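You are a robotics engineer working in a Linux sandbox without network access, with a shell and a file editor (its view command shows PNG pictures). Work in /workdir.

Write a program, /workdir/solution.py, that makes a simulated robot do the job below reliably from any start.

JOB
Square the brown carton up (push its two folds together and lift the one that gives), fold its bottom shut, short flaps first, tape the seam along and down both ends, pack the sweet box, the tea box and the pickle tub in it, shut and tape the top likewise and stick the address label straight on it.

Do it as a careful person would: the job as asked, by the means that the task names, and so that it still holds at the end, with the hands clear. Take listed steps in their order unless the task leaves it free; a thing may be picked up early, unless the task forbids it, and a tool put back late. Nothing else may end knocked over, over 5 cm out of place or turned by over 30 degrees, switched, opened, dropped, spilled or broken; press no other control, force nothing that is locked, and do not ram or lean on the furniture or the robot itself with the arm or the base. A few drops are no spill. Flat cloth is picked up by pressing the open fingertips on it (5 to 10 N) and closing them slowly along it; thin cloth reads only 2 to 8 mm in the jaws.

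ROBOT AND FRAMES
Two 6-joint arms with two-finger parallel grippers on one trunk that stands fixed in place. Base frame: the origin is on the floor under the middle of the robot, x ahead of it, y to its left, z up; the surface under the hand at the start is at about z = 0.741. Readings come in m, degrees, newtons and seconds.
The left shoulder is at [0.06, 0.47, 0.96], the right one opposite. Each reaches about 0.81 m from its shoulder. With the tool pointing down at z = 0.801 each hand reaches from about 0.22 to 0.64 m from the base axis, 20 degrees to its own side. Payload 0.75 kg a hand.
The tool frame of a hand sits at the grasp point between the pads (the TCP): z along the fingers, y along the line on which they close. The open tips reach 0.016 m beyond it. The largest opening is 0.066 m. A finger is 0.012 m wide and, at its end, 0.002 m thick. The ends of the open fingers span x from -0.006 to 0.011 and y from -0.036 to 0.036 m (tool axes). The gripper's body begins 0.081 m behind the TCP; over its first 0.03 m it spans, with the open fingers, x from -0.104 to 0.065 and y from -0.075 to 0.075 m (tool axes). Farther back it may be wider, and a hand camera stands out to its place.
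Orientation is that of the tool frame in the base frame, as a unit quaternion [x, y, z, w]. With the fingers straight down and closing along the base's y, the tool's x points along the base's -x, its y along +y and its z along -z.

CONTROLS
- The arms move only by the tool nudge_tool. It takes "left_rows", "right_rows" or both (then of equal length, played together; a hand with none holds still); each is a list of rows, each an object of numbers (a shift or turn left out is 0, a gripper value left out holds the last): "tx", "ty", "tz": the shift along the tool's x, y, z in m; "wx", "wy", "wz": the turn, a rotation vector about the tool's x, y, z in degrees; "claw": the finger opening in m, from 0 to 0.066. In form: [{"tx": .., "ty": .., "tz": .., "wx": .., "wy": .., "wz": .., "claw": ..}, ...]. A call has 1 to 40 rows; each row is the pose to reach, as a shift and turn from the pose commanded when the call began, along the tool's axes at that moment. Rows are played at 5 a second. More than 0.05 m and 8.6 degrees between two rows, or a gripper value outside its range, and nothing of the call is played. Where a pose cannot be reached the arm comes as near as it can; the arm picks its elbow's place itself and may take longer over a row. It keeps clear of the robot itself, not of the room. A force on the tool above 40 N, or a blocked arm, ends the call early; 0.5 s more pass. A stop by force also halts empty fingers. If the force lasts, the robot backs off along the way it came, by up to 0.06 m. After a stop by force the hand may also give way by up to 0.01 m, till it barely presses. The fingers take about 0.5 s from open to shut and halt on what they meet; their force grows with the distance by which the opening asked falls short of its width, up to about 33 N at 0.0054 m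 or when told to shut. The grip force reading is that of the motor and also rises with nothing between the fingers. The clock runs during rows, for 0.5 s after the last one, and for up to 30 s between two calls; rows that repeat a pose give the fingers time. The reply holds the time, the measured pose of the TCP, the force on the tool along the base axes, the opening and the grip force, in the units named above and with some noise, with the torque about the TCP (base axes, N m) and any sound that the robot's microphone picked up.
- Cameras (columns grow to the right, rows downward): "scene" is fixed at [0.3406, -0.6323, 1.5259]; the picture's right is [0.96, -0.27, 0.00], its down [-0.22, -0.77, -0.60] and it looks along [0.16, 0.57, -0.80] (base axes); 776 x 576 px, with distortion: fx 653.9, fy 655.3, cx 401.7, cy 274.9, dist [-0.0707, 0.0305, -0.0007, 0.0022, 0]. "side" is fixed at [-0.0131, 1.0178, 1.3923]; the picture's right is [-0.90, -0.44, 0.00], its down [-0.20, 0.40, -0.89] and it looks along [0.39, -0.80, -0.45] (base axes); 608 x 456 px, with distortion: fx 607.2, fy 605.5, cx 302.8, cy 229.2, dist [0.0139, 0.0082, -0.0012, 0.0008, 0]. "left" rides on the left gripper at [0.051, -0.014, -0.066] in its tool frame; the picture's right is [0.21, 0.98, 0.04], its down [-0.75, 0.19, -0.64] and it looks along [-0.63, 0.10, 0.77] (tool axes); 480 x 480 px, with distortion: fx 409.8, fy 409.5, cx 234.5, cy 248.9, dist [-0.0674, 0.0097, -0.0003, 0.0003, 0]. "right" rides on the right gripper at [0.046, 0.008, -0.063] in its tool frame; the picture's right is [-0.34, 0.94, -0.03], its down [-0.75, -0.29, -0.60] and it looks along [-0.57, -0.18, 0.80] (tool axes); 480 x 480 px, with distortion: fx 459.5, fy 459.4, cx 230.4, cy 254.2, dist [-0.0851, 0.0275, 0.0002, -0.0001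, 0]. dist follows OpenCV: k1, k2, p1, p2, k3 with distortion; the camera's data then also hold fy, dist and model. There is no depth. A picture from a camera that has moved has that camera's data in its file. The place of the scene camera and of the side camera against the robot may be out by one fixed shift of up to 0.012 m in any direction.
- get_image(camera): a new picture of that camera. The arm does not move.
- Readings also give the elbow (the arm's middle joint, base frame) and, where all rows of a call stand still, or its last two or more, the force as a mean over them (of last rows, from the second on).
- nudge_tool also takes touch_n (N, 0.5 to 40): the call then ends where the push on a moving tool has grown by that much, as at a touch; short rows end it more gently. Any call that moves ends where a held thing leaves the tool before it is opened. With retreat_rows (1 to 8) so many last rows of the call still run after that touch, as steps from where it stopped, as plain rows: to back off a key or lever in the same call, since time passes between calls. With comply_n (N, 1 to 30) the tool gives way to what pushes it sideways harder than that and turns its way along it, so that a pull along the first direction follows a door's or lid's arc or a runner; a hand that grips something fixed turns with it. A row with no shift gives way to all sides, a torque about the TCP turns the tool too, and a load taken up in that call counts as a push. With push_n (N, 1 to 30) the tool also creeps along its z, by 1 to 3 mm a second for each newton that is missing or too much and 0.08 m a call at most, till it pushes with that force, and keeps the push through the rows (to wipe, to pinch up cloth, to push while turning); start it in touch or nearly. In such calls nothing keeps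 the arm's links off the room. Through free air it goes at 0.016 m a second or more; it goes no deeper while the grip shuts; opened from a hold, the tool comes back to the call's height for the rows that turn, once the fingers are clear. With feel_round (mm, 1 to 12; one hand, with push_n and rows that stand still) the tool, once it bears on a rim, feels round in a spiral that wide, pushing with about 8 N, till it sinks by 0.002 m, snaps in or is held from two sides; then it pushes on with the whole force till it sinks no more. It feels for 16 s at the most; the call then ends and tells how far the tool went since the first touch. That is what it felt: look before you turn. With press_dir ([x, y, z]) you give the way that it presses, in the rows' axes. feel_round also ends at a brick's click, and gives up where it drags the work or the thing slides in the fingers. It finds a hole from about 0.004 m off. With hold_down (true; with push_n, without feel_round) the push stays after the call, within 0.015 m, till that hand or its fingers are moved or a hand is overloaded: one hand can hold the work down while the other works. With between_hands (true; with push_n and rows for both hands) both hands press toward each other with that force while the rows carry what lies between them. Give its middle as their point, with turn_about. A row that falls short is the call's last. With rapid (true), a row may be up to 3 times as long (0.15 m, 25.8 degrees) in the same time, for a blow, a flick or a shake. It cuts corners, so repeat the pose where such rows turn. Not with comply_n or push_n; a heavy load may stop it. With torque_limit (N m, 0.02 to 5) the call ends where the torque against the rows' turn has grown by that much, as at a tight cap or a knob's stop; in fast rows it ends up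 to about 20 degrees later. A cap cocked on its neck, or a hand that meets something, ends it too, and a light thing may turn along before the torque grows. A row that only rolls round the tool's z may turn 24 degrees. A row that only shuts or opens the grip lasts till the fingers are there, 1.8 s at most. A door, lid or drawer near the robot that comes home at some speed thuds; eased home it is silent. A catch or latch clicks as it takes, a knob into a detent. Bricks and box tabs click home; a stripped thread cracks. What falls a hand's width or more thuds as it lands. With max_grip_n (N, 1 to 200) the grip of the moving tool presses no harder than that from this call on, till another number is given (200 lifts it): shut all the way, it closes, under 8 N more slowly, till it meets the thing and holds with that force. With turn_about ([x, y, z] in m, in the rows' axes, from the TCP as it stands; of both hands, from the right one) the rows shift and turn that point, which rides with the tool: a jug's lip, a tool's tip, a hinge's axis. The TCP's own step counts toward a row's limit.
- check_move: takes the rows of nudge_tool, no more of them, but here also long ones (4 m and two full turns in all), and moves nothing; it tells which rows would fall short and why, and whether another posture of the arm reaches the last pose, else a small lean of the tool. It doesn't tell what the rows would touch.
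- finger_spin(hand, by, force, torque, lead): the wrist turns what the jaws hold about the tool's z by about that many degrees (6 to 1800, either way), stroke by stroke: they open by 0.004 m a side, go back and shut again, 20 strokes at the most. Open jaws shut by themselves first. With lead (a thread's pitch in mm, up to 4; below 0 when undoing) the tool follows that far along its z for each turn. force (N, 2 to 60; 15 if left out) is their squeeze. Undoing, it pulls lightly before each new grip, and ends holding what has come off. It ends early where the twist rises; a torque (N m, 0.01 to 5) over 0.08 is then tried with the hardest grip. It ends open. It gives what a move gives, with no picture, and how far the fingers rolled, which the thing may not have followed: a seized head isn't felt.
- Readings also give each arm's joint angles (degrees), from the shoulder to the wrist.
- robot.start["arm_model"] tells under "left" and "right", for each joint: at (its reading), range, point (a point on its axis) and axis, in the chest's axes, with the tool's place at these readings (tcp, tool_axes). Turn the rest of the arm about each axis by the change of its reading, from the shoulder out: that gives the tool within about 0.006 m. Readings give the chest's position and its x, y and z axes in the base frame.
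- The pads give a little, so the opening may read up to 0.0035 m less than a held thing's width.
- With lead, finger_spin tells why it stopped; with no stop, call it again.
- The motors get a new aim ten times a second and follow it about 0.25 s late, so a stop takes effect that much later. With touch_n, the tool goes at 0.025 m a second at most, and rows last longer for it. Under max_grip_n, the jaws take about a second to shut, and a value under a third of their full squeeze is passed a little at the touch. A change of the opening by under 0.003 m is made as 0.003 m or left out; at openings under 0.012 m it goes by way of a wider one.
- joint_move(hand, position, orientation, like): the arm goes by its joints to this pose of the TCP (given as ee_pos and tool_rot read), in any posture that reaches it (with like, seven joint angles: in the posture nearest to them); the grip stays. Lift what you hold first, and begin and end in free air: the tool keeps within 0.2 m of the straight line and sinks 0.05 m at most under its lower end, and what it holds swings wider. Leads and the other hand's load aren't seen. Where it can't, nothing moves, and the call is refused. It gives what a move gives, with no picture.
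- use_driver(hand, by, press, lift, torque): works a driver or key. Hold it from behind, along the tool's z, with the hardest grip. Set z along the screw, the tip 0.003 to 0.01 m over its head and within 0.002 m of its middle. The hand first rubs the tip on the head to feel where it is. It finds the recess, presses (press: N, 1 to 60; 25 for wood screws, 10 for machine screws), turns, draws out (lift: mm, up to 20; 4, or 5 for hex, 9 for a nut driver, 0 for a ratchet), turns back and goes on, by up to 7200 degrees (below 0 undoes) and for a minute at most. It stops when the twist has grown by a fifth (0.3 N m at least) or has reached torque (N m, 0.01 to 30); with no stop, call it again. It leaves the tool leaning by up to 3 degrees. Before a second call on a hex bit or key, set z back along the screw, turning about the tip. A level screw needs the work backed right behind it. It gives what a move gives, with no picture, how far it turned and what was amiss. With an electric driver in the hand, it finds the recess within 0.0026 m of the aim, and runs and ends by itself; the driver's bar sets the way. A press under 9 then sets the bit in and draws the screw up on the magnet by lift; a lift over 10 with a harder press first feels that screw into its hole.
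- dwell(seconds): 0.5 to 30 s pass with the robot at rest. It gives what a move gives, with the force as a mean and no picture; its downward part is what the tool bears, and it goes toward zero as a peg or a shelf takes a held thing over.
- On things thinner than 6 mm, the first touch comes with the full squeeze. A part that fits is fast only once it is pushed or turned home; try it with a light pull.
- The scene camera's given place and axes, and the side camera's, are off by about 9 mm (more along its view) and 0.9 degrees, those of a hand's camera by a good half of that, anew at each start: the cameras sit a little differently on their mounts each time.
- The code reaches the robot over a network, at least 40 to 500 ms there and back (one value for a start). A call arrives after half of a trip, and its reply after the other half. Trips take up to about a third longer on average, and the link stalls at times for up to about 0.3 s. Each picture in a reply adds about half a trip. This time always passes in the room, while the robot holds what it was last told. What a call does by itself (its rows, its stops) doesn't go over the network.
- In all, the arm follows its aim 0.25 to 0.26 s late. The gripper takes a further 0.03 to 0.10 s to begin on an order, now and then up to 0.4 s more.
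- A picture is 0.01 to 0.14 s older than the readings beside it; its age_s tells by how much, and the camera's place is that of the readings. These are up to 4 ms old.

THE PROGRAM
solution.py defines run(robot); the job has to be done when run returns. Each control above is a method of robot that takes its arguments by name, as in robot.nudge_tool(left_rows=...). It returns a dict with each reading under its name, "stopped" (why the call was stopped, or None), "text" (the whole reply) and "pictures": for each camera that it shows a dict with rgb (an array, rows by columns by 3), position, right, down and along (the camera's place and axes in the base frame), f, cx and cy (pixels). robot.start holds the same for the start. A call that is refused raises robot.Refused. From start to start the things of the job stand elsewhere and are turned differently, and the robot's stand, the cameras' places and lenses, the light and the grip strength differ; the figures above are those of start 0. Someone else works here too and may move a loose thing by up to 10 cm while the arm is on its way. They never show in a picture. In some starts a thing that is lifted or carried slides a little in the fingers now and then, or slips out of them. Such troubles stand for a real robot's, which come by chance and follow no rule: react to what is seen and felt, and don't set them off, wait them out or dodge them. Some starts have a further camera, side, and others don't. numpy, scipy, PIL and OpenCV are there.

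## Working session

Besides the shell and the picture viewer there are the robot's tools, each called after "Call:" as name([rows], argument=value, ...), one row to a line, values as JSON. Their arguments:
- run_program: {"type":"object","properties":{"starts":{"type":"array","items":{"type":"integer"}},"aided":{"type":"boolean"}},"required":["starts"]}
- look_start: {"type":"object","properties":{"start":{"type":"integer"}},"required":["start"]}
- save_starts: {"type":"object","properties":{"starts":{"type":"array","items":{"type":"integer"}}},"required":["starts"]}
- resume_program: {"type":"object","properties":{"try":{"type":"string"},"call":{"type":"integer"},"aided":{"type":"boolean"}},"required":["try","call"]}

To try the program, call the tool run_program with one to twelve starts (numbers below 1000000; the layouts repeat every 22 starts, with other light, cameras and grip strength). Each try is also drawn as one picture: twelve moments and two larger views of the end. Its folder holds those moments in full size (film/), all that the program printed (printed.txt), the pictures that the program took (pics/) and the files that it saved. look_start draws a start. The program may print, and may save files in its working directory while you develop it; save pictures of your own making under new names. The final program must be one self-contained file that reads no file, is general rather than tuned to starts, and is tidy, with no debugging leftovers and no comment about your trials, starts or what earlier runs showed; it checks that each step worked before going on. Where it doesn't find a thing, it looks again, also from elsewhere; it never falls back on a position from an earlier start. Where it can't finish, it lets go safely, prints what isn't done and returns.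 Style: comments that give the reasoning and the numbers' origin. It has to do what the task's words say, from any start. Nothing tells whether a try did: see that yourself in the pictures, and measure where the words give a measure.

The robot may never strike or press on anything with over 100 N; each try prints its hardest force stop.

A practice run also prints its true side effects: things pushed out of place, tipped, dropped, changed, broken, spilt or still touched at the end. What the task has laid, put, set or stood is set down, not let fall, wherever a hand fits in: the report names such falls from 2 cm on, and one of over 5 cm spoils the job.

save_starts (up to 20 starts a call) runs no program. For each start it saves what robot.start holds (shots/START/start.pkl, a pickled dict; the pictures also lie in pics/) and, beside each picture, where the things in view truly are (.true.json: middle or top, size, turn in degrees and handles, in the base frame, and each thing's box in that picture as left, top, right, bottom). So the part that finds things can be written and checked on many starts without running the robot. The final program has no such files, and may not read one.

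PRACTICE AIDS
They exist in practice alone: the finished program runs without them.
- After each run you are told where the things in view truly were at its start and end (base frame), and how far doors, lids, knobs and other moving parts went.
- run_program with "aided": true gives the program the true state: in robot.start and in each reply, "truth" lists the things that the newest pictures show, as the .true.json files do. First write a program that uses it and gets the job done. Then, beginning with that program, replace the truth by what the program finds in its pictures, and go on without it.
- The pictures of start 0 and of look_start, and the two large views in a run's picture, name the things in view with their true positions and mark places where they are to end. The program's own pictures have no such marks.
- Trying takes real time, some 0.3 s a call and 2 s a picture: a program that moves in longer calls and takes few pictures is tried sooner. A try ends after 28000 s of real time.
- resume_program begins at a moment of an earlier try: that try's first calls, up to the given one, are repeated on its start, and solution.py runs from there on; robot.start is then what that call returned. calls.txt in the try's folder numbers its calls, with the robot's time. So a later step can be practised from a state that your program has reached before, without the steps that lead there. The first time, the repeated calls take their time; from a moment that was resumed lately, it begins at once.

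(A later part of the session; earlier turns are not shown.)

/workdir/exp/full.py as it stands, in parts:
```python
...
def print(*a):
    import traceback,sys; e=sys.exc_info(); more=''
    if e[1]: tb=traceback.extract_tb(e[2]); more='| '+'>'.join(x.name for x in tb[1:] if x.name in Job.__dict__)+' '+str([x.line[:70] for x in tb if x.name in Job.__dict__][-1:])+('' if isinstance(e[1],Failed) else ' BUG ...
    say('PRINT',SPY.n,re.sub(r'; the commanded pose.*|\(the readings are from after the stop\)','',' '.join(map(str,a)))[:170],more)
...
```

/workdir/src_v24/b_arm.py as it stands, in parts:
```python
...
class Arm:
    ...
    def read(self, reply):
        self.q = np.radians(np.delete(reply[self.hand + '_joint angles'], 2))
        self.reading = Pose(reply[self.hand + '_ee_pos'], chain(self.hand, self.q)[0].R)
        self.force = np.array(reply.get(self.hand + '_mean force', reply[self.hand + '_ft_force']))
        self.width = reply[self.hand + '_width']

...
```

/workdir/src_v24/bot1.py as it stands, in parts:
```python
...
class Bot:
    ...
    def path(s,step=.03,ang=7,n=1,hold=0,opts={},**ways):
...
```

Call:
run_program(starts=[450,451,452,453,454,455,456,457,458,459,460,461])

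```text
start 450: the program ran to its end; ended at 1101 s after 650 calls; force stops 0; side effects: none; picture: runs/116_start450/film.png
truly, at the start (base frame, m): brown carton middle [0.44, -0.124, 0.75], turned -70.0 degrees; sweet box middle [0.347, 0.195, 0.767], turned 82.0 degrees; brown carton inside top [0.398, -0.139, 0.826], turned -70.0 degrees; tea box middle [0.506, 0.201, 0.769], turned -98.0 degrees; pickle tub middle [0.495, 0.109, 0.769], turned -91.0 degrees; address label middle [0.652, 0.166, 0.823], turned -78.0 degrees; brown carton left bottom flap middle [0.35, -0.125, 0.756], turned to 0.0 degrees (shut 90.0, open 0.0); brown carton front bottom flap middle [0.356, -0.154, 0.75], turned to 0.0 degrees (shut 90.0, open 0.0); brown carton left wall middle [0.43, -0.096, 0.756], turned to 2.0 degrees (shut 90.0, open 0.0); brown carton left top flap middle [0.51, -0.067, 0.756], turned to 0.0 degrees (shut 90.0, open 0.0); brown carton back bottom flap middle [0.407, -0.295, 0.759], turned to 0.0 degrees (shut 90.0, open 0.0); brown carton front top flap middle [0.524, -0.094, 0.75], turned to 0.0 degrees (shut 90.0, open 0.0); brown carton back wall middle [0.491, -0.265, 0.759], turned to 178.0 degrees (shut 90.0, open 0.0); brown carton right bottom flap middle [0.421, -0.322, 0.752], turned to -0.0 degrees (shut 90.0, open 0.0); brown carton right wall middle [0.501, -0.293, 0.752], turned to 2.0 degrees (shut 90.0, open 0.0); label feeder middle [0.678, 0.172, 0.785], turned -78.0 degrees
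truly, at the end (base frame, m): brown carton middle [0.416, -0.113, 0.8], turned 145.0 degrees; sweet box middle [0.504, -0.106, 0.774], turned 53.0 degrees; brown carton inside top [0.46, -0.049, 0.756], turned 145.0 degrees; tea box middle [0.377, -0.028, 0.776], turned -121.0 degrees; pickle tub middle [0.439, -0.08, 0.773], turned -160.0 degrees; address label middle [0.479, -0.025, 0.853], turned -124.0 degrees; roti cloth middle [0.454, 0.511, 0.767], its own corners [[0.451, 0.555, 0.749], [0.489, 0.497, 0.749], [0.406, 0.432, 0.751], [0.406, 0.549, 0.779]], 17% lying open
truly, parts that move: brown carton left bottom flap turns from 90 (shut) to 0 (open) degrees: 0 at the start, -0.4 to 117.1 on the way, 89.7 at the end; brown carton front bottom flap turns from 90 (shut) to 0 (open) degrees: 0 at the start, -1.1 to 90.3 on the way, 90 at the end; brown carton left wall turns from 90 (shut) to 0 (open) degrees: 2 at the start, 2 to 135 on the way, 87.5 at the end; brown carton left top flap turns from 90 (shut) to 0 (open) degrees: 0 at the start, -1.5 to 104.6 on the way, 90 at the end; brown carton back bottom flap turns from 90 (shut) to 0 (open) degrees: 0 at the start, -23.9 to 90.7 on the way, 90 at the end; brown carton front top flap turns from 90 (shut) to 0 (open) degrees: 0 at the start, -90.3 to 90.4 on the way, 90.2 at the end; brown carton back wall turns from 90 (shut) to 0 (open) degrees: 178 at the start, 45 to 178 on the way, 92.5 at the end; brown carton right bottom flap turns from 90 (shut) to 0 (open) degrees: -0 at the start, -0 to 103.4 on the way, 89.7 at the end
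The carton is packed, taped and labelled.

start 451: the program ran to its end; ended at 1321 s after 729 calls; force stops 0; side effects: none; picture: runs/116_start451/film.png
truly, at the start (base frame, m): brown carton middle [0.301, -0.249, 0.745], turned -80.0 degrees; sweet box middle [0.328, 0.031, 0.76], turned -95.0 degrees; brown carton inside top [0.258, -0.256, 0.821], turned -80.0 degrees; tea box middle [0.39, -0.083, 0.762], turned -127.0 degrees; pickle tub middle [0.402, 0.139, 0.764], turned 158.0 degrees; address label middle [0.588, -0.056, 0.818], turned -94.0 degrees; brown carton right top flap middle [0.416, -0.412, 0.747], turned to -0.0 degrees (shut 90.0, open 0.0); brown carton back top flap middle [0.414, -0.381, 0.754], turned to 0.0 degrees (shut 90.0, open 0.0); brown carton right wall middle [0.332, -0.426, 0.747], turned to 2.0 degrees (shut 90.0, open 0.0); brown carton back wall middle [0.327, -0.396, 0.754], turned to 178.0 degrees (shut 90.0, open 0.0); red tape gun middle [0.311, -0.605, 0.772], turned -43.0 degrees; brown carton right bottom flap middle [0.248, -0.44, 0.747], turned to -0.0 degrees (shut 90.0, open 0.0); brown carton back bottom flap middle [0.239, -0.411, 0.754], turned to 0.0 degrees (shut 90.0, open 0.0); leaflet middle [0.679, -0.404, 0.876], turned -109.0 degrees; brown carton front top flap middle [0.389, -0.234, 0.745], turned to 0.0 degrees (shut 90.0, open 0.0); brown carton left top flap middle [0.38, -0.205, 0.751], turned to 0.0 degrees (shut 90.0, open 0.0)
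truly, at the end (base frame, m): sweet box middle [0.405, -0.147, 0.767], turned -125.0 degrees; brown carton inside top [0.364, -0.092, 0.751], turned 141.0 degrees; tea box middle [0.293, -0.061, 0.769], turned -128.0 degrees; pickle tub middle [0.348, -0.107, 0.768], turned 110.0 degrees; address label middle [0.387, -0.068, 0.848], turned -127.0 degrees; red tape gun middle [0.327, -0.612, 0.772], turned -48.0 degrees
truly, parts that move: brown carton right top flap turns from 90 (shut) to 0 (open) degrees: -0 at the start, -0.1 to 116.2 on the way, 90 at the end; brown carton back top flap turns from 90 (shut) to 0 (open) degrees: 0 at the start, -89.3 to 91 on the way, 90.3 at the end; brown carton right wall turns from 90 (shut) to 0 (open) degrees: 2 at the start, 2 to 135 on the way, 88.6 at the end; brown carton back wall turns from 90 (shut) to 0 (open) degrees: 178 at the start, 45 to 178 on the way, 91.4 at the end; brown carton right bottom flap turns from 90 (shut) to 0 (open) degrees: -0 at the start, -0 to 102.5 on the way, 89.7 at the end; brown carton back bottom flap turns from 90 (shut) to 0 (open) degrees: 0 at the start, -18.3 to 90.5 on the way, 90 at the end; brown carton front top flap turns from 90 (shut) to 0 (open) degrees: 0 at the start, -86.6 to 90.4 on the way, 90.2 at the end; brown carton left top flap turns from 90 (shut) to 0 (open) degrees: 0 at the start, -1.5 to 105.7 on the way, 90 at the end
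The carton is packed, taped and labelled.

start 452: the program ran to its end; ended at 1139 s after 661 calls; force stops 0; side effects: none; picture: runs/116_start452/film.png
truly, at the start (base frame, m): brown carton middle [0.521, -0.136, 0.739], turned -100.0 degrees; sweet box middle [0.503, 0.224, 0.755], turned 170.0 degrees; brown carton inside top [0.477, -0.128, 0.816], turned -100.0 degrees; tea box middle [0.677, 0.255, 0.757], turned -166.0 degrees; pickle tub middle [0.443, 0.086, 0.758], turned -101.0 degrees; address label middle [0.617, 0.14, 0.813], turned -81.0 degrees; brown carton left bottom flap middle [0.443, -0.092, 0.746], turned to 0.0 degrees (shut 90.0, open 0.0); brown carton front bottom flap middle [0.434, -0.121, 0.739], turned to 0.0 degrees (shut 90.0, open 0.0); brown carton back bottom flap middle [0.409, -0.269, 0.748], turned to 0.0 degrees (shut 90.0, open 0.0); brown carton left wall middle [0.526, -0.106, 0.746], turned to 2.0 degrees (shut 90.0, open 0.0); brown carton right bottom flap middle [0.407, -0.299, 0.742], turned to -0.0 degrees (shut 90.0, open 0.0); brown carton back wall middle [0.496, -0.284, 0.748], turned to 178.0 degrees (shut 90.0, open 0.0); brown carton right wall middle [0.491, -0.314, 0.742], turned to 2.0 degrees (shut 90.0, open 0.0); brown carton left top flap middle [0.61, -0.121, 0.746], turned to 0.0 degrees (shut 90.0, open 0.0); brown carton front top flap middle [0.609, -0.151, 0.739], turned to 0.0 degrees (shut 90.0, open 0.0); brown carton back top flap middle [0.584, -0.299, 0.748], turned to 0.0 degrees (shut 90.0, open 0.0)
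truly, at the end (base frame, m): brown carton middle [0.427, -0.101, 0.79], turned 147.0 degrees; sweet box middle [0.517, -0.085, 0.762], turned 56.0 degrees; tea box middle [0.392, -0.027, 0.764], turned 63.0 degrees; pickle tub middle [0.45, -0.065, 0.761], turned -96.0 degrees; address label middle [0.49, -0.01, 0.843], turned -123.0 degrees
truly, parts that move: brown carton left bottom flap turns from 90 (shut) to 0 (open) degrees: 0 at the start, -0.6 to 116.5 on the way, 89.7 at the end; brown carton front bottom flap turns from 90 (shut) to 0 (open) degrees: 0 at the start, -1.7 to 90.4 on the way, 90 at the end; brown carton back bottom flap turns from 90 (shut) to 0 (open) degrees: 0 at the start, -19.4 to 90.7 on the way, 90 at the end; brown carton left wall turns from 90 (shut) to 0 (open) degrees: 2 at the start, 2 to 135 on the way, 88.5 at the end; brown carton right bottom flap turns from 90 (shut) to 0 (open) degrees: -0 at the start, -0 to 102.5 on the way, 89.7 at the end; brown carton back wall turns from 90 (shut) to 0 (open) degrees: 178 at the start, 45 to 178 on the way, 91.5 at the end; brown carton right wall turns from 90 (shut) to 0 (open) degrees: 2 at the start, 2 to 135 on the way, 88.5 at the end; brown carton left top flap turns from 90 (shut) to 0 (open) degrees: 0 at the start, -1.4 to 106 on the way, 90 at the end
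the pickle tub slipped out of the hand; trying again
The carton is packed, taped and labelled.

start 453: the program ran to its end; ended at 1194 s after 663 calls; force stops 0; side effects: none; picture: runs/116_start453/film.png
truly, at the start (base frame, m): brown carton middle [0.505, -0.108, 0.742], turned -94.0 degrees; sweet box middle [0.43, 0.238, 0.759], turned 173.0 degrees; brown carton inside top [0.461, -0.105, 0.819], turned -94.0 degrees; tea box middle [0.557, 0.237, 0.761], turned 132.0 degrees; pickle tub middle [0.412, 0.088, 0.762], turned -8.0 degrees; address label middle [0.638, 0.138, 0.816], turned -94.0 degrees; brown carton back bottom flap middle [0.406, -0.251, 0.751], turned to 0.0 degrees (shut 90.0, open 0.0); brown carton front bottom flap middle [0.416, -0.102, 0.742], turned to 0.0 degrees (shut 90.0, open 0.0); brown carton left bottom flap middle [0.423, -0.072, 0.749], turned to 0.0 degrees (shut 90.0, open 0.0); brown carton right bottom flap middle [0.407, -0.282, 0.745], turned to -0.0 degrees (shut 90.0, open 0.0); brown carton back wall middle [0.494, -0.258, 0.751], turned to 178.0 degrees (shut 90.0, open 0.0); brown carton left wall middle [0.507, -0.078, 0.749], turned to 2.0 degrees (shut 90.0, open 0.0); brown carton right wall middle [0.492, -0.288, 0.745], turned to 2.0 degrees (shut 90.0, open 0.0); brown carton left top flap middle [0.592, -0.084, 0.749], turned to 0.0 degrees (shut 90.0, open 0.0); brown carton back top flap middle [0.583, -0.264, 0.751], turned to 0.0 degrees (shut 90.0, open 0.0); brown carton front top flap middle [0.594, -0.115, 0.742], turned to 0.0 degrees (shut 90.0, open 0.0)
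truly, at the end (base frame, m): sweet box middle [0.504, -0.078, 0.766], turned -114.0 degrees; brown carton inside top [0.443, -0.035, 0.748], turned 157.0 degrees; tea box middle [0.363, -0.031, 0.768], turned 72.0 degrees; pickle tub middle [0.432, -0.069, 0.765], turned -32.0 degrees; address label middle [0.457, -0.007, 0.845], turned -113.0 degrees
truly, parts that move: brown carton back bottom flap turns from 90 (shut) to 0 (open) degrees: 0 at the start, -15.6 to 90.4 on the way, 90 at the end; brown carton front bottom flap turns from 90 (shut) to 0 (open) degrees: 0 at the start, -1.3 to 90.4 on the way, 90 at the end; brown carton left bottom flap turns from 90 (shut) to 0 (open) degrees: 0 at the start, 0 to 117.1 on the way, 89.7 at the end; brown carton right bottom flap turns from 90 (shut) to 0 (open) degrees: -0 at the start, -0 to 105.8 on the way, 89.7 at the end; brown carton back wall turns from 90 (shut) to 0 (open) degrees: 178 at the start, 45 to 178 on the way, 91.6 at the end; brown carton left wall turns from 90 (shut) to 0 (open) degrees: 2 at the start, 2 to 135 on the way, 88.4 at the end; brown carton right wall turns from 90 (shut) to 0 (open) degrees: 2 at the start, 2 to 135 on the way, 88.4 at the end; brown carton left top flap turns from 90 (shut) to 0 (open) degrees: 0 at the start, -1.4 to 107.2 on the way, 90 at the end
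The carton is packed, taped and labelled.

start 454: the program ran to its end; ended at 1102 s after 639 calls; force stops 0; side effects: none; picture: runs/116_start454/film.png
truly, at the start (base frame, m): brown carton middle [0.468, -0.073, 0.74], turned -71.0 degrees; sweet box middle [0.409, 0.272, 0.756], turned -59.0 degrees; brown carton inside top [0.426, -0.087, 0.817], turned -71.0 degrees; tea box middle [0.335, 0.145, 0.758], turned 60.0 degrees; pickle tub middle [0.299, -0.058, 0.761], turned -98.0 degrees; address label middle [0.572, 0.173, 0.813], turned -74.0 degrees; brown carton left bottom flap middle [0.378, -0.071, 0.746], turned to 0.0 degrees (shut 90.0, open 0.0); brown carton front bottom flap middle [0.384, -0.101, 0.74], turned to 0.0 degrees (shut 90.0, open 0.0); brown carton left wall middle [0.459, -0.044, 0.746], turned to 2.0 degrees (shut 90.0, open 0.0); brown carton back bottom flap middle [0.432, -0.243, 0.749], turned to 0.0 degrees (shut 90.0, open 0.0); brown carton right bottom flap middle [0.445, -0.27, 0.743], turned to -0.0 degrees (shut 90.0, open 0.0); label feeder middle [0.597, 0.181, 0.776], turned -74.0 degrees; brown carton back wall middle [0.516, -0.215, 0.749], turned to 178.0 degrees (shut 90.0, open 0.0); brown carton left top flap middle [0.539, -0.017, 0.746], turned to 0.0 degrees (shut 90.0, open 0.0); brown carton front top flap middle [0.552, -0.045, 0.74], turned to 0.0 degrees (shut 90.0, open 0.0); brown carton right wall middle [0.525, -0.244, 0.743], turned to 2.0 degrees (shut 90.0, open 0.0)
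truly, at the end (base frame, m): brown carton middle [0.369, -0.109, 0.791], turned 156.0 degrees; sweet box middle [0.459, -0.074, 0.763], turned -112.0 degrees; brown carton inside top [0.4, -0.039, 0.746], turned 156.0 degrees; tea box middle [0.32, -0.035, 0.765], turned 68.0 degrees; pickle tub middle [0.385, -0.076, 0.764], turned -79.0 degrees; address label middle [0.416, -0.009, 0.843], turned -113.0 degrees; roti cloth middle [0.438, 0.481, 0.757], its own corners [[0.44, 0.525, 0.739], [0.471, 0.463, 0.739], [0.381, 0.408, 0.741], [0.395, 0.524, 0.769]], 17% lying open
truly, parts that move: brown carton left bottom flap turns from 90 (shut) to 0 (open) degrees: 0 at the start, -0.3 to 116.5 on the way, 89.7 at the end; brown carton front bottom flap turns from 90 (shut) to 0 (open) degrees: 0 at the start, -1.5 to 90.4 on the way, 90 at the end; brown carton left wall turns from 90 (shut) to 0 (open) degrees: 2 at the start, 2 to 135 on the way, 88.9 at the end; brown carton back bottom flap turns from 90 (shut) to 0 (open) degrees: 0 at the start, -20.2 to 91 on the way, 90 at the end; brown carton right bottom flap turns from 90 (shut) to 0 (open) degrees: -0 at the start, -0 to 103.3 on the way, 89.7 at the end; brown carton back wall turns from 90 (shut) to 0 (open) degrees: 178 at the start, 45 to 178 on the way, 91.1 at the end; brown carton left top flap turns from 90 (shut) to 0 (open) degrees: 0 at the start, -1.5 to 104.7 on the way, 90 at the end; brown carton front top flap turns from 90 (shut) to 0 (open) degrees: 0 at the start, -88.8 to 90.4 on the way, 90.2 at the end
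The carton is packed, taped and labelled.

start 455: the program ran to its end; ended at 1296 s after 667 calls; force stops 0; side effects: none; picture: runs/116_start455/film.png
truly, at the start (base frame, m): brown carton middle [0.351, -0.145, 0.735], turned -84.0 degrees; sweet box middle [0.375, 0.042, 0.752], turned -143.0 degrees; brown carton inside top [0.307, -0.15, 0.811], turned -84.0 degrees; tea box middle [0.327, 0.159, 0.754], turned -35.0 degrees; pickle tub middle [0.533, 0.236, 0.754], turned 150.0 degrees; address label middle [0.486, 0.126, 0.808], turned -105.0 degrees; brown carton back wall middle [0.367, -0.295, 0.744], turned to 178.0 degrees (shut 90.0, open 0.0); brown carton back top flap middle [0.455, -0.285, 0.744], turned to 0.0 degrees (shut 90.0, open 0.0); brown carton right wall middle [0.37, -0.325, 0.737], turned to 2.0 degrees (shut 90.0, open 0.0); brown carton right top flap middle [0.455, -0.316, 0.737], turned to -0.0 degrees (shut 90.0, open 0.0); brown carton back bottom flap middle [0.279, -0.304, 0.744], turned to 0.0 degrees (shut 90.0, open 0.0); brown carton left wall middle [0.348, -0.115, 0.741], turned to 2.0 degrees (shut 90.0, open 0.0); brown carton front top flap middle [0.44, -0.136, 0.735], turned to 0.0 degrees (shut 90.0, open 0.0); brown carton left top flap middle [0.433, -0.107, 0.741], turned to 0.0 degrees (shut 90.0, open 0.0); brown carton right bottom flap middle [0.286, -0.333, 0.737], turned to -0.0 degrees (shut 90.0, open 0.0); brown carton front bottom flap middle [0.263, -0.155, 0.735], turned to 0.0 degrees (shut 90.0, open 0.0)
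truly, at the end (base frame, m): brown carton middle [0.363, -0.114, 0.785], turned 153.0 degrees; sweet box middle [0.453, -0.09, 0.759], turned 62.0 degrees; brown carton inside top [0.398, -0.046, 0.741], turned 153.0 degrees; tea box middle [0.315, -0.035, 0.761], turned 68.0 degrees; pickle tub middle [0.381, -0.073, 0.757], turned 142.0 degrees; address label middle [0.412, -0.016, 0.838], turned -117.0 degrees; red tape gun middle [0.441, -0.479, 0.762], turned 23.0 degrees
truly, parts that move: brown carton back wall turns from 90 (shut) to 0 (open) degrees: 178 at the start, 45 to 178 on the way, 92.6 at the end; brown carton back top flap turns from 90 (shut) to 0 (open) degrees: 0 at the start, -88.1 to 90.4 on the way, 90.3 at the end; brown carton right wall turns from 90 (shut) to 0 (open) degrees: 2 at the start, 2 to 135 on the way, 87.4 at the end; brown carton right top flap turns from 90 (shut) to 0 (open) degrees: -0 at the start, -0.8 to 115.5 on the way, 90 at the end; brown carton back bottom flap turns from 90 (shut) to 0 (open) degrees: 0 at the start, -23.7 to 90.6 on the way, 90 at the end; brown carton left wall turns from 90 (shut) to 0 (open) degrees: 2 at the start, 2 to 135 on the way, 87.4 at the end; brown carton front top flap turns from 90 (shut) to 0 (open) degrees: 0 at the start, -87.7 to 90.4 on the way, 90.2 at the end; brown carton left top flap turns from 90 (shut) to 0 (open) degrees: 0 at the start, -1.4 to 99.7 on the way, 90 at the end
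the tape gun slipped out of the hand; trying again
The carton is packed, taped and labelled.

start 456: the program ran to its end; ended at 1143 s after 707 calls; force stops 0; side effects: none; picture: runs/116_start456/film.png
truly, at the start (base frame, m): brown carton middle [0.504, -0.144, 0.734], turned -103.0 degrees; sweet box middle [0.345, 0.173, 0.75], turned -94.0 degrees; brown carton inside top [0.461, -0.134, 0.811], turned -103.0 degrees; tea box middle [0.336, 0.026, 0.752], turned -63.0 degrees; pickle tub middle [0.407, 0.035, 0.752], turned 170.0 degrees; address label middle [0.514, 0.153, 0.808], turned -80.0 degrees; brown carton back wall middle [0.471, -0.29, 0.743], turned to 178.0 degrees (shut 90.0, open 0.0); brown carton back bottom flap middle [0.384, -0.27, 0.743], turned to 0.0 degrees (shut 90.0, open 0.0); brown carton right bottom flap middle [0.381, -0.3, 0.737], turned to -0.0 degrees (shut 90.0, open 0.0); brown carton back top flap middle [0.557, -0.31, 0.743], turned to 0.0 degrees (shut 90.0, open 0.0); brown carton front bottom flap middle [0.418, -0.124, 0.734], turned to 0.0 degrees (shut 90.0, open 0.0); brown carton left wall middle [0.511, -0.114, 0.741], turned to 2.0 degrees (shut 90.0, open 0.0); brown carton left bottom flap middle [0.428, -0.095, 0.741], turned to 0.0 degrees (shut 90.0, open 0.0); brown carton front top flap middle [0.591, -0.164, 0.734], turned to 0.0 degrees (shut 90.0, open 0.0); brown carton left top flap middle [0.594, -0.133, 0.741], turned to 0.0 degrees (shut 90.0, open 0.0); label feeder middle [0.539, 0.158, 0.77], turned -80.0 degrees
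truly, at the end (base frame, m): brown carton middle [0.376, -0.112, 0.785], turned 155.0 degrees; sweet box middle [0.465, -0.081, 0.757], turned -110.0 degrees; brown carton inside top [0.408, -0.043, 0.74], turned 155.0 degrees; tea box middle [0.336, -0.025, 0.759], turned -116.0 degrees; pickle tub middle [0.394, -0.074, 0.756], turned 148.0 degrees; address label middle [0.424, -0.013, 0.838], turned -114.0 degrees; roti cloth middle [0.373, 0.451, 0.751], its own corners [[0.369, 0.494, 0.733], [0.408, 0.437, 0.733], [0.328, 0.37, 0.735], [0.324, 0.487, 0.763]], 17% lying open
truly, parts that move: brown carton back wall turns from 90 (shut) to 0 (open) degrees: 178 at the start, 45 to 178 on the way, 91 at the end; brown carton back bottom flap turns from 90 (shut) to 0 (open) degrees: 0 at the start, -21.5 to 90.8 on the way, 90 at the end; brown carton right bottom flap turns from 90 (shut) to 0 (open) degrees: -0 at the start, -0 to 103 on the way, 89.7 at the end; brown carton back top flap turns from 90 (shut) to 0 (open) degrees: 0 at the start, -88.1 to 90.7 on the way, 90.3 at the end; brown carton front bottom flap turns from 90 (shut) to 0 (open) degrees: 0 at the start, -0.6 to 90.4 on the way, 90 at the end; brown carton left wall turns from 90 (shut) to 0 (open) degrees: 2 at the start, 2 to 135 on the way, 89 at the end; brown carton left bottom flap turns from 90 (shut) to 0 (open) degrees: 0 at the start, -1.9 to 116.4 on the way, 89.7 at the end; brown carton front top flap turns from 90 (shut) to 0 (open) degrees: 0 at the start, -87.6 to 90.4 on the way, 90.2 at the end
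the pickle tub slipped out of the hand; trying again
The carton is packed, taped and labelled.

start 457: the program ran to its end; ended at 1013 s after 613 calls; force stops 0; side effects: none; picture: runs/116_start457/film.png
truly, at the start (base frame, m): brown carton middle [0.452, -0.067, 0.74], turned -89.0 degrees; sweet box middle [0.442, 0.296, 0.755], turned -154.0 degrees; brown carton inside top [0.407, -0.068, 0.816], turned -89.0 degrees; tea box middle [0.465, 0.159, 0.757], turned -175.0 degrees; pickle tub middle [0.319, 0.185, 0.761], turned -138.0 degrees; address label middle [0.585, 0.188, 0.813], turned -82.0 degrees; brown carton left bottom flap middle [0.367, -0.038, 0.746], turned to 0.0 degrees (shut 90.0, open 0.0); brown carton front bottom flap middle [0.363, -0.069, 0.74], turned to 0.0 degrees (shut 90.0, open 0.0); brown carton back bottom flap middle [0.365, -0.218, 0.749], turned to 0.0 degrees (shut 90.0, open 0.0); brown carton left wall middle [0.452, -0.037, 0.746], turned to 2.0 degrees (shut 90.0, open 0.0); brown carton right bottom flap middle [0.369, -0.249, 0.742], turned to -0.0 degrees (shut 90.0, open 0.0); brown carton back wall middle [0.454, -0.217, 0.749], turned to 178.0 degrees (shut 90.0, open 0.0); brown carton right wall middle [0.454, -0.248, 0.742], turned to 2.0 degrees (shut 90.0, open 0.0); brown carton left top flap middle [0.537, -0.036, 0.746], turned to 0.0 degrees (shut 90.0, open 0.0); brown carton front top flap middle [0.541, -0.066, 0.74], turned to 0.0 degrees (shut 90.0, open 0.0); brown carton back top flap middle [0.543, -0.216, 0.749], turned to 0.0 degrees (shut 90.0, open 0.0)
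truly, at the end (base frame, m): brown carton middle [0.378, -0.113, 0.79], turned 151.0 degrees; sweet box middle [0.471, -0.085, 0.762], turned -116.0 degrees; brown carton inside top [0.415, -0.046, 0.746], turned 151.0 degrees; tea box middle [0.336, -0.037, 0.764], turned 65.0 degrees; pickle tub middle [0.397, -0.073, 0.764], turned -173.0 degrees; address label middle [0.434, -0.018, 0.843], turned -119.0 degrees
truly, parts that move: brown carton left bottom flap turns from 90 (shut) to 0 (open) degrees: 0 at the start, 0 to 116.6 on the way, 89.7 at the end; brown carton front bottom flap turns from 90 (shut) to 0 (open) degrees: 0 at the start, -1.3 to 90.3 on the way, 90 at the end; brown carton back bottom flap turns from 90 (shut) to 0 (open) degrees: 0 at the start, -24.6 to 90.5 on the way, 90 at the end; brown carton left wall turns from 90 (shut) to 0 (open) degrees: 2 at the start, 2 to 135 on the way, 87.5 at the end; brown carton right bottom flap turns from 90 (shut) to 0 (open) degrees: -0 at the start, -0 to 102.8 on the way, 89.7 at the end; brown carton back wall turns from 90 (shut) to 0 (open) degrees: 178 at the start, 45 to 178 on the way, 92.5 at the end; brown carton right wall turns from 90 (shut) to 0 (open) degrees: 2 at the start, 2 to 135 on the way, 87.5 at the end; brown carton left top flap turns from 90 (shut) to 0 (open) degrees: 0 at the start, -1.5 to 105.1 on the way, 90 at the end
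The carton is packed, taped and labelled.

start 458: the program ran to its end; ended at 1102 s after 687 calls; force stops 0; side effects: none; picture: runs/116_start458/film.png
truly, at the start (base frame, m): brown carton middle [0.46, -0.062, 0.735], turned -84.0 degrees; sweet box middle [0.465, 0.12, 0.751], turned 128.0 degrees; brown carton inside top [0.416, -0.067, 0.812], turned -84.0 degrees; tea box middle [0.392, 0.31, 0.753], turned -70.0 degrees; pickle tub middle [0.324, 0.171, 0.755], turned -152.0 degrees; address label middle [0.587, 0.162, 0.809], turned -79.0 degrees; brown carton left bottom flap middle [0.372, -0.041, 0.742], turned to 0.0 degrees (shut 90.0, open 0.0); brown carton front bottom flap middle [0.372, -0.071, 0.735], turned to 0.0 degrees (shut 90.0, open 0.0); brown carton left wall middle [0.457, -0.032, 0.742], turned to 2.0 degrees (shut 90.0, open 0.0); brown carton back bottom flap middle [0.387, -0.22, 0.744], turned to 0.0 degrees (shut 90.0, open 0.0); brown carton right bottom flap middle [0.394, -0.25, 0.738], turned to -0.0 degrees (shut 90.0, open 0.0); brown carton back wall middle [0.475, -0.211, 0.744], turned to 178.0 degrees (shut 90.0, open 0.0); brown carton left top flap middle [0.542, -0.024, 0.742], turned to 0.0 degrees (shut 90.0, open 0.0); brown carton front top flap middle [0.548, -0.053, 0.735], turned to 0.0 degrees (shut 90.0, open 0.0); brown carton back top flap middle [0.563, -0.202, 0.744], turned to 0.0 degrees (shut 90.0, open 0.0); brown carton right top flap middle [0.563, -0.233, 0.738], turned to -0.0 degrees (shut 90.0, open 0.0)
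truly, at the end (base frame, m): brown carton middle [0.366, -0.115, 0.786], turned 156.0 degrees; sweet box middle [0.456, -0.083, 0.759], turned 70.0 degrees; brown carton inside top [0.398, -0.045, 0.741], turned 156.0 degrees; tea box middle [0.32, -0.039, 0.761], turned 70.0 degrees; pickle tub middle [0.385, -0.075, 0.758], turned -106.0 degrees; address label middle [0.413, -0.016, 0.839], turned -114.0 degrees; red tape gun middle [0.443, -0.404, 0.762], turned 58.0 degrees
truly, parts that move: brown carton left bottom flap turns from 90 (shut) to 0 (open) degrees: 0 at the start, -1.5 to 116.9 on the way, 89.7 at the end; brown carton front bottom flap turns from 90 (shut) to 0 (open) degrees: 0 at the start, -1.1 to 90.4 on the way, 90 at the end; brown carton left wall turns from 90 (shut) to 0 (open) degrees: 2 at the start, 2 to 135 on the way, 88.7 at the end; brown carton back bottom flap turns from 90 (shut) to 0 (open) degrees: 0 at the start, -13.5 to 90.8 on the way, 90 at the end; brown carton right bottom flap turns from 90 (shut) to 0 (open) degrees: -0 at the start, -0.1 to 102.7 on the way, 89.7 at the end; brown carton back wall turns from 90 (shut) to 0 (open) degrees: 178 at the start, 45 to 178 on the way, 91.3 at the end; brown carton left top flap turns from 90 (shut) to 0 (open) degrees: 0 at the start, -1.4 to 105.2 on the way, 90 at the end; brown carton front top flap turns from 90 (shut) to 0 (open) degrees: 0 at the start, -88.3 to 90.4 on the way, 90.2 at the end
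the pickle tub slipped out of the hand; trying again
the tape gun slipped out of the hand; trying again
The carton is packed, taped and labelled.

start 459: the program ran to its end; ended at 1284 s after 643 calls; force stops 0; side effects: none; picture: runs/116_start459/film.png
truly, at the start (base frame, m): brown carton middle [0.456, -0.063, 0.734], turned -60.0 degrees; sweet box middle [0.429, 0.203, 0.752], turned 83.0 degrees; brown carton inside top [0.417, -0.085, 0.811], turned -60.0 degrees; tea box middle [0.333, 0.299, 0.754], turned 93.0 degrees; pickle tub middle [0.31, 0.132, 0.755], turned -151.0 degrees; address label middle [0.572, 0.173, 0.808], turned -80.0 degrees; brown carton left bottom flap middle [0.367, -0.079, 0.741], turned to 0.0 degrees (shut 90.0, open 0.0); brown carton front bottom flap middle [0.379, -0.107, 0.734], turned to 0.0 degrees (shut 90.0, open 0.0); brown carton left wall middle [0.44, -0.037, 0.741], turned to 2.0 degrees (shut 90.0, open 0.0); brown carton back bottom flap middle [0.453, -0.237, 0.743], turned to 0.0 degrees (shut 90.0, open 0.0); brown carton back wall middle [0.53, -0.193, 0.743], turned to 178.0 degrees (shut 90.0, open 0.0); brown carton right bottom flap middle [0.472, -0.261, 0.737], turned to -0.0 degrees (shut 90.0, open 0.0); brown carton right wall middle [0.546, -0.219, 0.737], turned to 2.0 degrees (shut 90.0, open 0.0); brown carton left top flap middle [0.514, 0.006, 0.741], turned to 0.0 degrees (shut 90.0, open 0.0); brown carton front top flap middle [0.532, -0.018, 0.734], turned to 0.0 degrees (shut 90.0, open 0.0); brown carton back top flap middle [0.607, -0.148, 0.743], turned to 0.0 degrees (shut 90.0, open 0.0)
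truly, at the end (base frame, m): brown carton middle [0.381, -0.11, 0.785], turned 156.0 degrees; sweet box middle [0.472, -0.086, 0.759], turned 67.0 degrees; brown carton inside top [0.413, -0.04, 0.74], turned 156.0 degrees; tea box middle [0.335, -0.024, 0.761], turned -115.0 degrees; pickle tub middle [0.396, -0.073, 0.758], turned -148.0 degrees; address label middle [0.428, -0.012, 0.837], turned -114.0 degrees; roti cloth middle [0.426, 0.519, 0.751], its own corners [[0.424, 0.563, 0.733], [0.46, 0.503, 0.733], [0.376, 0.441, 0.735], [0.379, 0.558, 0.763]], 17% lying open
truly, parts that move: brown carton left bottom flap turns from 90 (shut) to 0 (open) degrees: 0 at the start, -0.5 to 114.6 on the way, 89.7 at the end; brown carton front bottom flap turns from 90 (shut) to 0 (open) degrees: 0 at the start, -1 to 90.4 on the way, 90 at the end; brown carton left wall turns from 90 (shut) to 0 (open) degrees: 2 at the start, 2 to 135 on the way, 88.9 at the end; brown carton back bottom flap turns from 90 (shut) to 0 (open) degrees: 0 at the start, -22.3 to 90.9 on the way, 90 at the end; brown carton back wall turns from 90 (shut) to 0 (open) degrees: 178 at the start, 45 to 178 on the way, 91.1 at the end; brown carton right bottom flap turns from 90 (shut) to 0 (open) degrees: -0 at the start, -0 to 101.4 on the way, 89.7 at the end; brown carton right wall turns from 90 (shut) to 0 (open) degrees: 2 at the start, 2 to 135 on the way, 88.9 at the end; brown carton left top flap turns from 90 (shut) to 0 (open) degrees: 0 at the start, -1.5 to 104.9 on the way, 90 at the end
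The carton is packed, taped and labelled.

start 460: the program ran to its end; ended at 1232 s after 726 calls; force stops 0; side effects: none; picture: runs/116_start460/film.png
truly, at the start (base frame, m): brown carton middle [0.361, -0.283, 0.733], turned -121.0 degrees; sweet box middle [0.32, -0.027, 0.748], turned 55.0 degrees; brown carton inside top [0.323, -0.26, 0.809], turned -121.0 degrees; tea box middle [0.398, -0.07, 0.75], turned -12.0 degrees; pickle tub middle [0.434, 0.127, 0.751], turned -97.0 degrees; address label middle [0.55, -0.024, 0.806], turned -84.0 degrees; brown carton back top flap middle [0.359, -0.457, 0.742], turned to 0.0 degrees (shut 90.0, open 0.0); brown carton back wall middle [0.283, -0.411, 0.742], turned to 178.0 degrees (shut 90.0, open 0.0); brown carton right top flap middle [0.34, -0.481, 0.735], turned to -0.0 degrees (shut 90.0, open 0.0); brown carton front top flap middle [0.437, -0.329, 0.733], turned to 0.0 degrees (shut 90.0, open 0.0); brown carton left top flap middle [0.449, -0.301, 0.739], turned to 0.0 degrees (shut 90.0, open 0.0); brown carton right wall middle [0.268, -0.437, 0.735], turned to 2.0 degrees (shut 90.0, open 0.0); label feeder middle [0.575, -0.021, 0.768], turned -84.0 degrees; brown carton left wall middle [0.376, -0.257, 0.739], turned to 2.0 degrees (shut 90.0, open 0.0); brown carton back bottom flap middle [0.207, -0.365, 0.742], turned to 0.0 degrees (shut 90.0, open 0.0); brown carton right bottom flap middle [0.195, -0.393, 0.735], turned to -0.0 degrees (shut 90.0, open 0.0)
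truly, at the end (base frame, m): brown carton middle [0.333, -0.204, 0.783], turned 141.0 degrees; sweet box middle [0.421, -0.195, 0.755], turned -126.0 degrees; tea box middle [0.306, -0.124, 0.757], turned -127.0 degrees; pickle tub middle [0.354, -0.174, 0.754], turned -155.0 degrees; address label middle [0.403, -0.116, 0.836], turned -126.0 degrees; brown carton front top flap middle [0.357, -0.174, 0.834], turned to 90.2 degrees (shut 90.0, open 0.0); brown carton left top flap middle [0.431, -0.186, 0.83], turned to 90.0 degrees (shut 90.0, open 0.0)
truly, parts that move: brown carton back top flap turns from 90 (shut) to 0 (open) degrees: 0 at the start, -88 to 90.8 on the way, 90.3 at the end; brown carton back wall turns from 90 (shut) to 0 (open) degrees: 178 at the start, 45 to 178 on the way, 92.5 at the end; brown carton right top flap turns from 90 (shut) to 0 (open) degrees: -0 at the start, -0.7 to 115.2 on the way, 90 at the end; brown carton front top flap turns from 90 (shut) to 0 (open) degrees: 0 at the start, -89.8 to 90.4 on the way, 90.2 at the end; brown carton left top flap turns from 90 (shut) to 0 (open) degrees: 0 at the start, -1.5 to 105.1 on the way, 90 at the end; brown carton right wall turns from 90 (shut) to 0 (open) degrees: 2 at the start, 2 to 135 on the way, 87.5 at the end; brown carton left wall turns from 90 (shut) to 0 (open) degrees: 2 at the start, 2 to 135 on the way, 87.5 at the end; brown carton back bottom flap turns from 90 (shut) to 0 (open) degrees: 0 at the start, -33.7 to 90.7 on the way, 90 at the end
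Trouble with planning where to work: there is no room on the table to fill the carton
the tape gun slipped out of the hand; trying again
The carton is packed, taped and labelled.

start 461: the program ran to its end; ended at 1128 s after 685 calls; force stops 0; side effects: none; picture: runs/116_start461/film.png
truly, at the start (base frame, m): brown carton middle [0.412, -0.101, 0.74], turned -104.0 degrees; sweet box middle [0.361, 0.136, 0.755], turned 71.0 degrees; brown carton inside top [0.368, -0.09, 0.817], turned -104.0 degrees; tea box middle [0.436, 0.068, 0.757], turned -66.0 degrees; pickle tub middle [0.507, 0.195, 0.759], turned 113.0 degrees; address label middle [0.586, 0.118, 0.813], turned -104.0 degrees; brown carton back wall middle [0.374, -0.246, 0.749], turned to 178.0 degrees (shut 90.0, open 0.0); brown carton left wall middle [0.419, -0.071, 0.747], turned to 2.0 degrees (shut 90.0, open 0.0); brown carton front bottom flap middle [0.326, -0.079, 0.74], turned to 0.0 degrees (shut 90.0, open 0.0); brown carton back bottom flap middle [0.288, -0.224, 0.749], turned to 0.0 degrees (shut 90.0, open 0.0); brown carton left bottom flap middle [0.337, -0.05, 0.747], turned to 0.0 degrees (shut 90.0, open 0.0); brown carton right wall middle [0.367, -0.275, 0.743], turned to 2.0 degrees (shut 90.0, open 0.0); brown carton front top flap middle [0.498, -0.123, 0.74], turned to 0.0 degrees (shut 90.0, open 0.0); brown carton back top flap middle [0.46, -0.268, 0.749], turned to 0.0 degrees (shut 90.0, open 0.0); brown carton left top flap middle [0.501, -0.093, 0.747], turned to 0.0 degrees (shut 90.0, open 0.0); brown carton right bottom flap middle [0.284, -0.254, 0.743], turned to -0.0 degrees (shut 90.0, open 0.0)
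truly, at the end (base frame, m): brown carton middle [0.37, -0.114, 0.791], turned 155.0 degrees; sweet box middle [0.456, -0.083, 0.762], turned 65.0 degrees; brown carton inside top [0.402, -0.044, 0.746], turned 155.0 degrees; tea box middle [0.325, -0.045, 0.764], turned -111.0 degrees; pickle tub middle [0.391, -0.067, 0.762], turned 70.0 degrees; address label middle [0.419, -0.016, 0.843], turned -114.0 degrees; red tape gun middle [0.354, -0.467, 0.767], turned 16.0 degrees
truly, parts that move: brown carton back wall turns from 90 (shut) to 0 (open) degrees: 178 at the start, 45 to 178 on the way, 92 at the end; brown carton left wall turns from 90 (shut) to 0 (open) degrees: 2 at the start, 2 to 135 on the way, 88 at the end; brown carton front bottom flap turns from 90 (shut) to 0 (open) degrees: 0 at the start, -2.3 to 90.4 on the way, 90 at the end; brown carton back bottom flap turns from 90 (shut) to 0 (open) degrees: 0 at the start, -22.4 to 90.7 on the way, 90 at the end; brown carton left bottom flap turns from 90 (shut) to 0 (open) degrees: 0 at the start, 0 to 116.2 on the way, 89.7 at the end; brown carton right wall turns from 90 (shut) to 0 (open) degrees: 2 at the start, 2 to 135 on the way, 88 at the end; brown carton front top flap turns from 90 (shut) to 0 (open) degrees: 0 at the start, -91 to 90.4 on the way, 90.2 at the end; brown carton back top flap turns from 90 (shut) to 0 (open) degrees: 0 at the start, -86.2 to 90.7 on the way, 90.3 at the end
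The carton is packed, taped and labelled.
```

```bash
cd /workdir && cat an/ends.py && python3 an/ends.py 116; ls v/e*.png; cmp solution.py final_v24.py && echo same
```

```text
"""ends.py RUN: per start the bottom tape pair, the top tape pair and the label picture"""
import sys,glob,os
from PIL import Image, ImageDraw
rows=[]
for d in sorted(glob.glob(f'/workdir/runs/{sys.argv[1]}_start*')):
    if 'packed, taped' not in open(d+'/printed.txt').read(): continue
    P=sorted((int(os.path.basename(f).split('_')[0]),os.path.basename(f)[:-4].split('_')[1],f) for f in glob.glob(d+'/pics/*.png'))
    pairs=[(P[i][2],P[i+1][2],P[i][0]) for i in range(3,len(P)-2) if [p[1] for p in P[i-3:i+2]]==['right','left','scene','left','right'] and not(P[i+2][1]=='scene' and P[i+2][0]==P[i+1][0]+1 and 0)]
    pairs=[p for p in pairs if p[2]>200]
    bottom=[p for p in pairs if p[2]<pairs[-1][2]-170][-1]
    rows.append((d[-3:],[*bottom[:2],*pairs[-1][:2],[p for p in P if p[1]=='right' and p[0]>pairs[-1][2]+25][0][2]]))
w=290
for k in range(0,len(rows),4):
    W=Image.new('RGB',(5*w,len(rows[k:k+4])*w))
    for r,(n,fs) in enumerate(rows[k:k+4]):
        for c,f in enumerate(fs):
            im=Image.open(f).convert('RGB').resize((w,w),Image.LANCZOS); ImageDraw.Draw(im).text((3,3),n+' '+os.path.basename(f),fill=(255,255,0)); W.paste(im,(c*w,r*w))
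    W.save(f'/workdir/v/e{k//4}.png')
print(len(rows))
v/e0.png
v/e1.png
v/e2.png
sameTraceback (most recent call last):
  File "/workdir/an/ends.py", line 10, in <module>
    bottom=[p for p in pairs if p[2]<pairs[-1][2]-170][-1]
           ~~~~~~~~~~~~~~~~~~~~~~~~~~~~~~~~~~~~~~~~~~~^^^^
IndexError: list index out of range
```

View /workdir/v/e0.png

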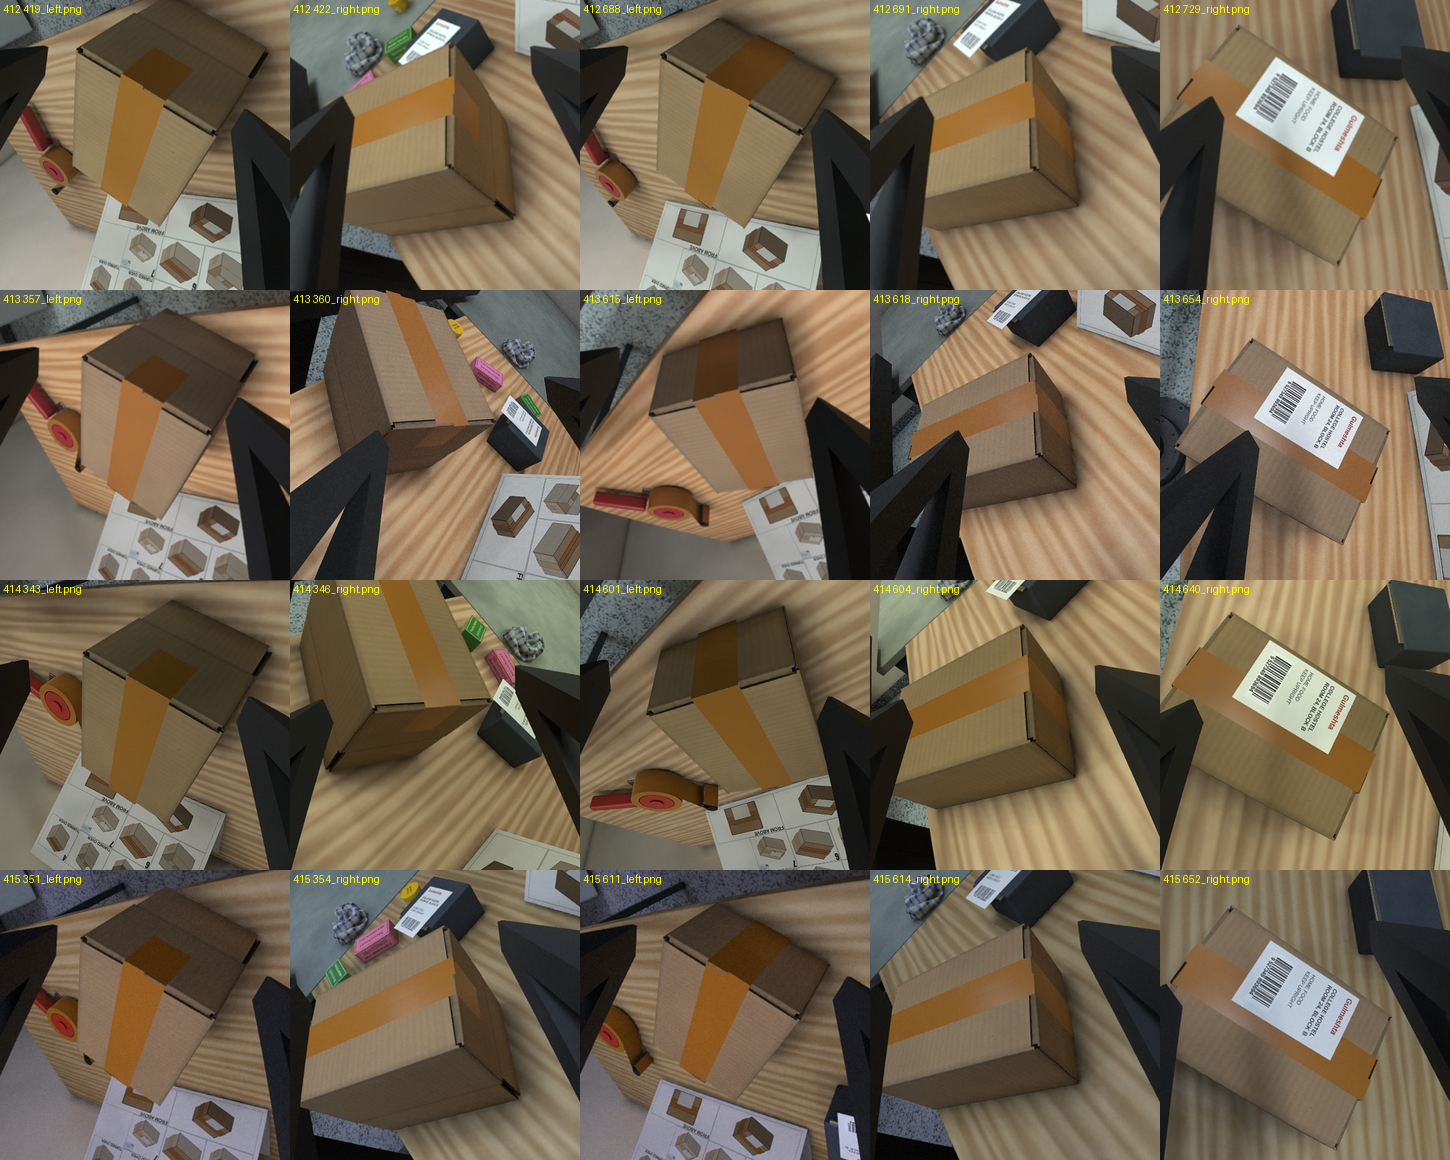

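```bash
cd /workdir && rm -f v/e?.png && python3 - <<'E'
import glob,os
for d in sorted(glob.glob('/workdir/runs/116_start*')):
    P=sorted((int(os.path.basename(f).split('_')[0]),os.path.basename(f)[:-4].split('_')[1],f) for f in glob.glob(d+'/pics/*.png'))
    pairs=[P[i][0] for i in range(3,len(P)-2) if [p[1] for p in P[i-3:i+2]]==['right','left','scene','left','right'] and P[i][0]>200]
    print(d[-3:],len(P),pairs)
    if not pairs or not [p for p in pairs if p<pairs[-1]-170]: print('   ',' '.join(f'{n}{c[0]}' for n,c,_ in P if n>280))
E
```

```text
450 111 [373, 630]
451 106 []
    282l 285r 309l 314l 323l 328l 333r 345l 349r 367l 390r 400r 405r 408r 419l 456r 460l 463l 467r 470l 473r 476l 479l 482l 502l 506r 520l 524r 527l 530l 548l 552l 555l 571l 583l 586l 602l 615l 618r 634l 654r 667r 671r 674r 684l 721r 725l 728l 731r 734l 766r 769r 782r
452 109 [360, 647]
453 123 [395, 655]
454 106 [354, 635]
455 113 [409, 666]
456 115 [401, 705]
457 102 [339, 598]
458 122 [360, 681]
459 116 [363, 637]
460 142 [423, 721]
461 124 [396, 662]
```

```bash
cd /workdir && python3 - <<'E'
s=open('an/ends.py').read()
s=s.replace("    bottom=[p","    if d.endswith('116_start451'): pairs=[(f'{d}/pics/{a}_left.png',f'{d}/pics/{b}_right.png',a) for a,b in((470,473),(728,731))]\n    bottom=[p")
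open('an/ends.py','w').write(s)
E
python3 an/ends.py 116; ls runs/116_start451/pics/*scene.png | wc -l; grep -n -i "nudge\|joint\|get_image" runs/116_start451/calls.txt | sed -n '1,2p' | cut -c1-120
```

```text
12
6
1:1 0.2 s get_image
2:2 0.5 s get_image
```

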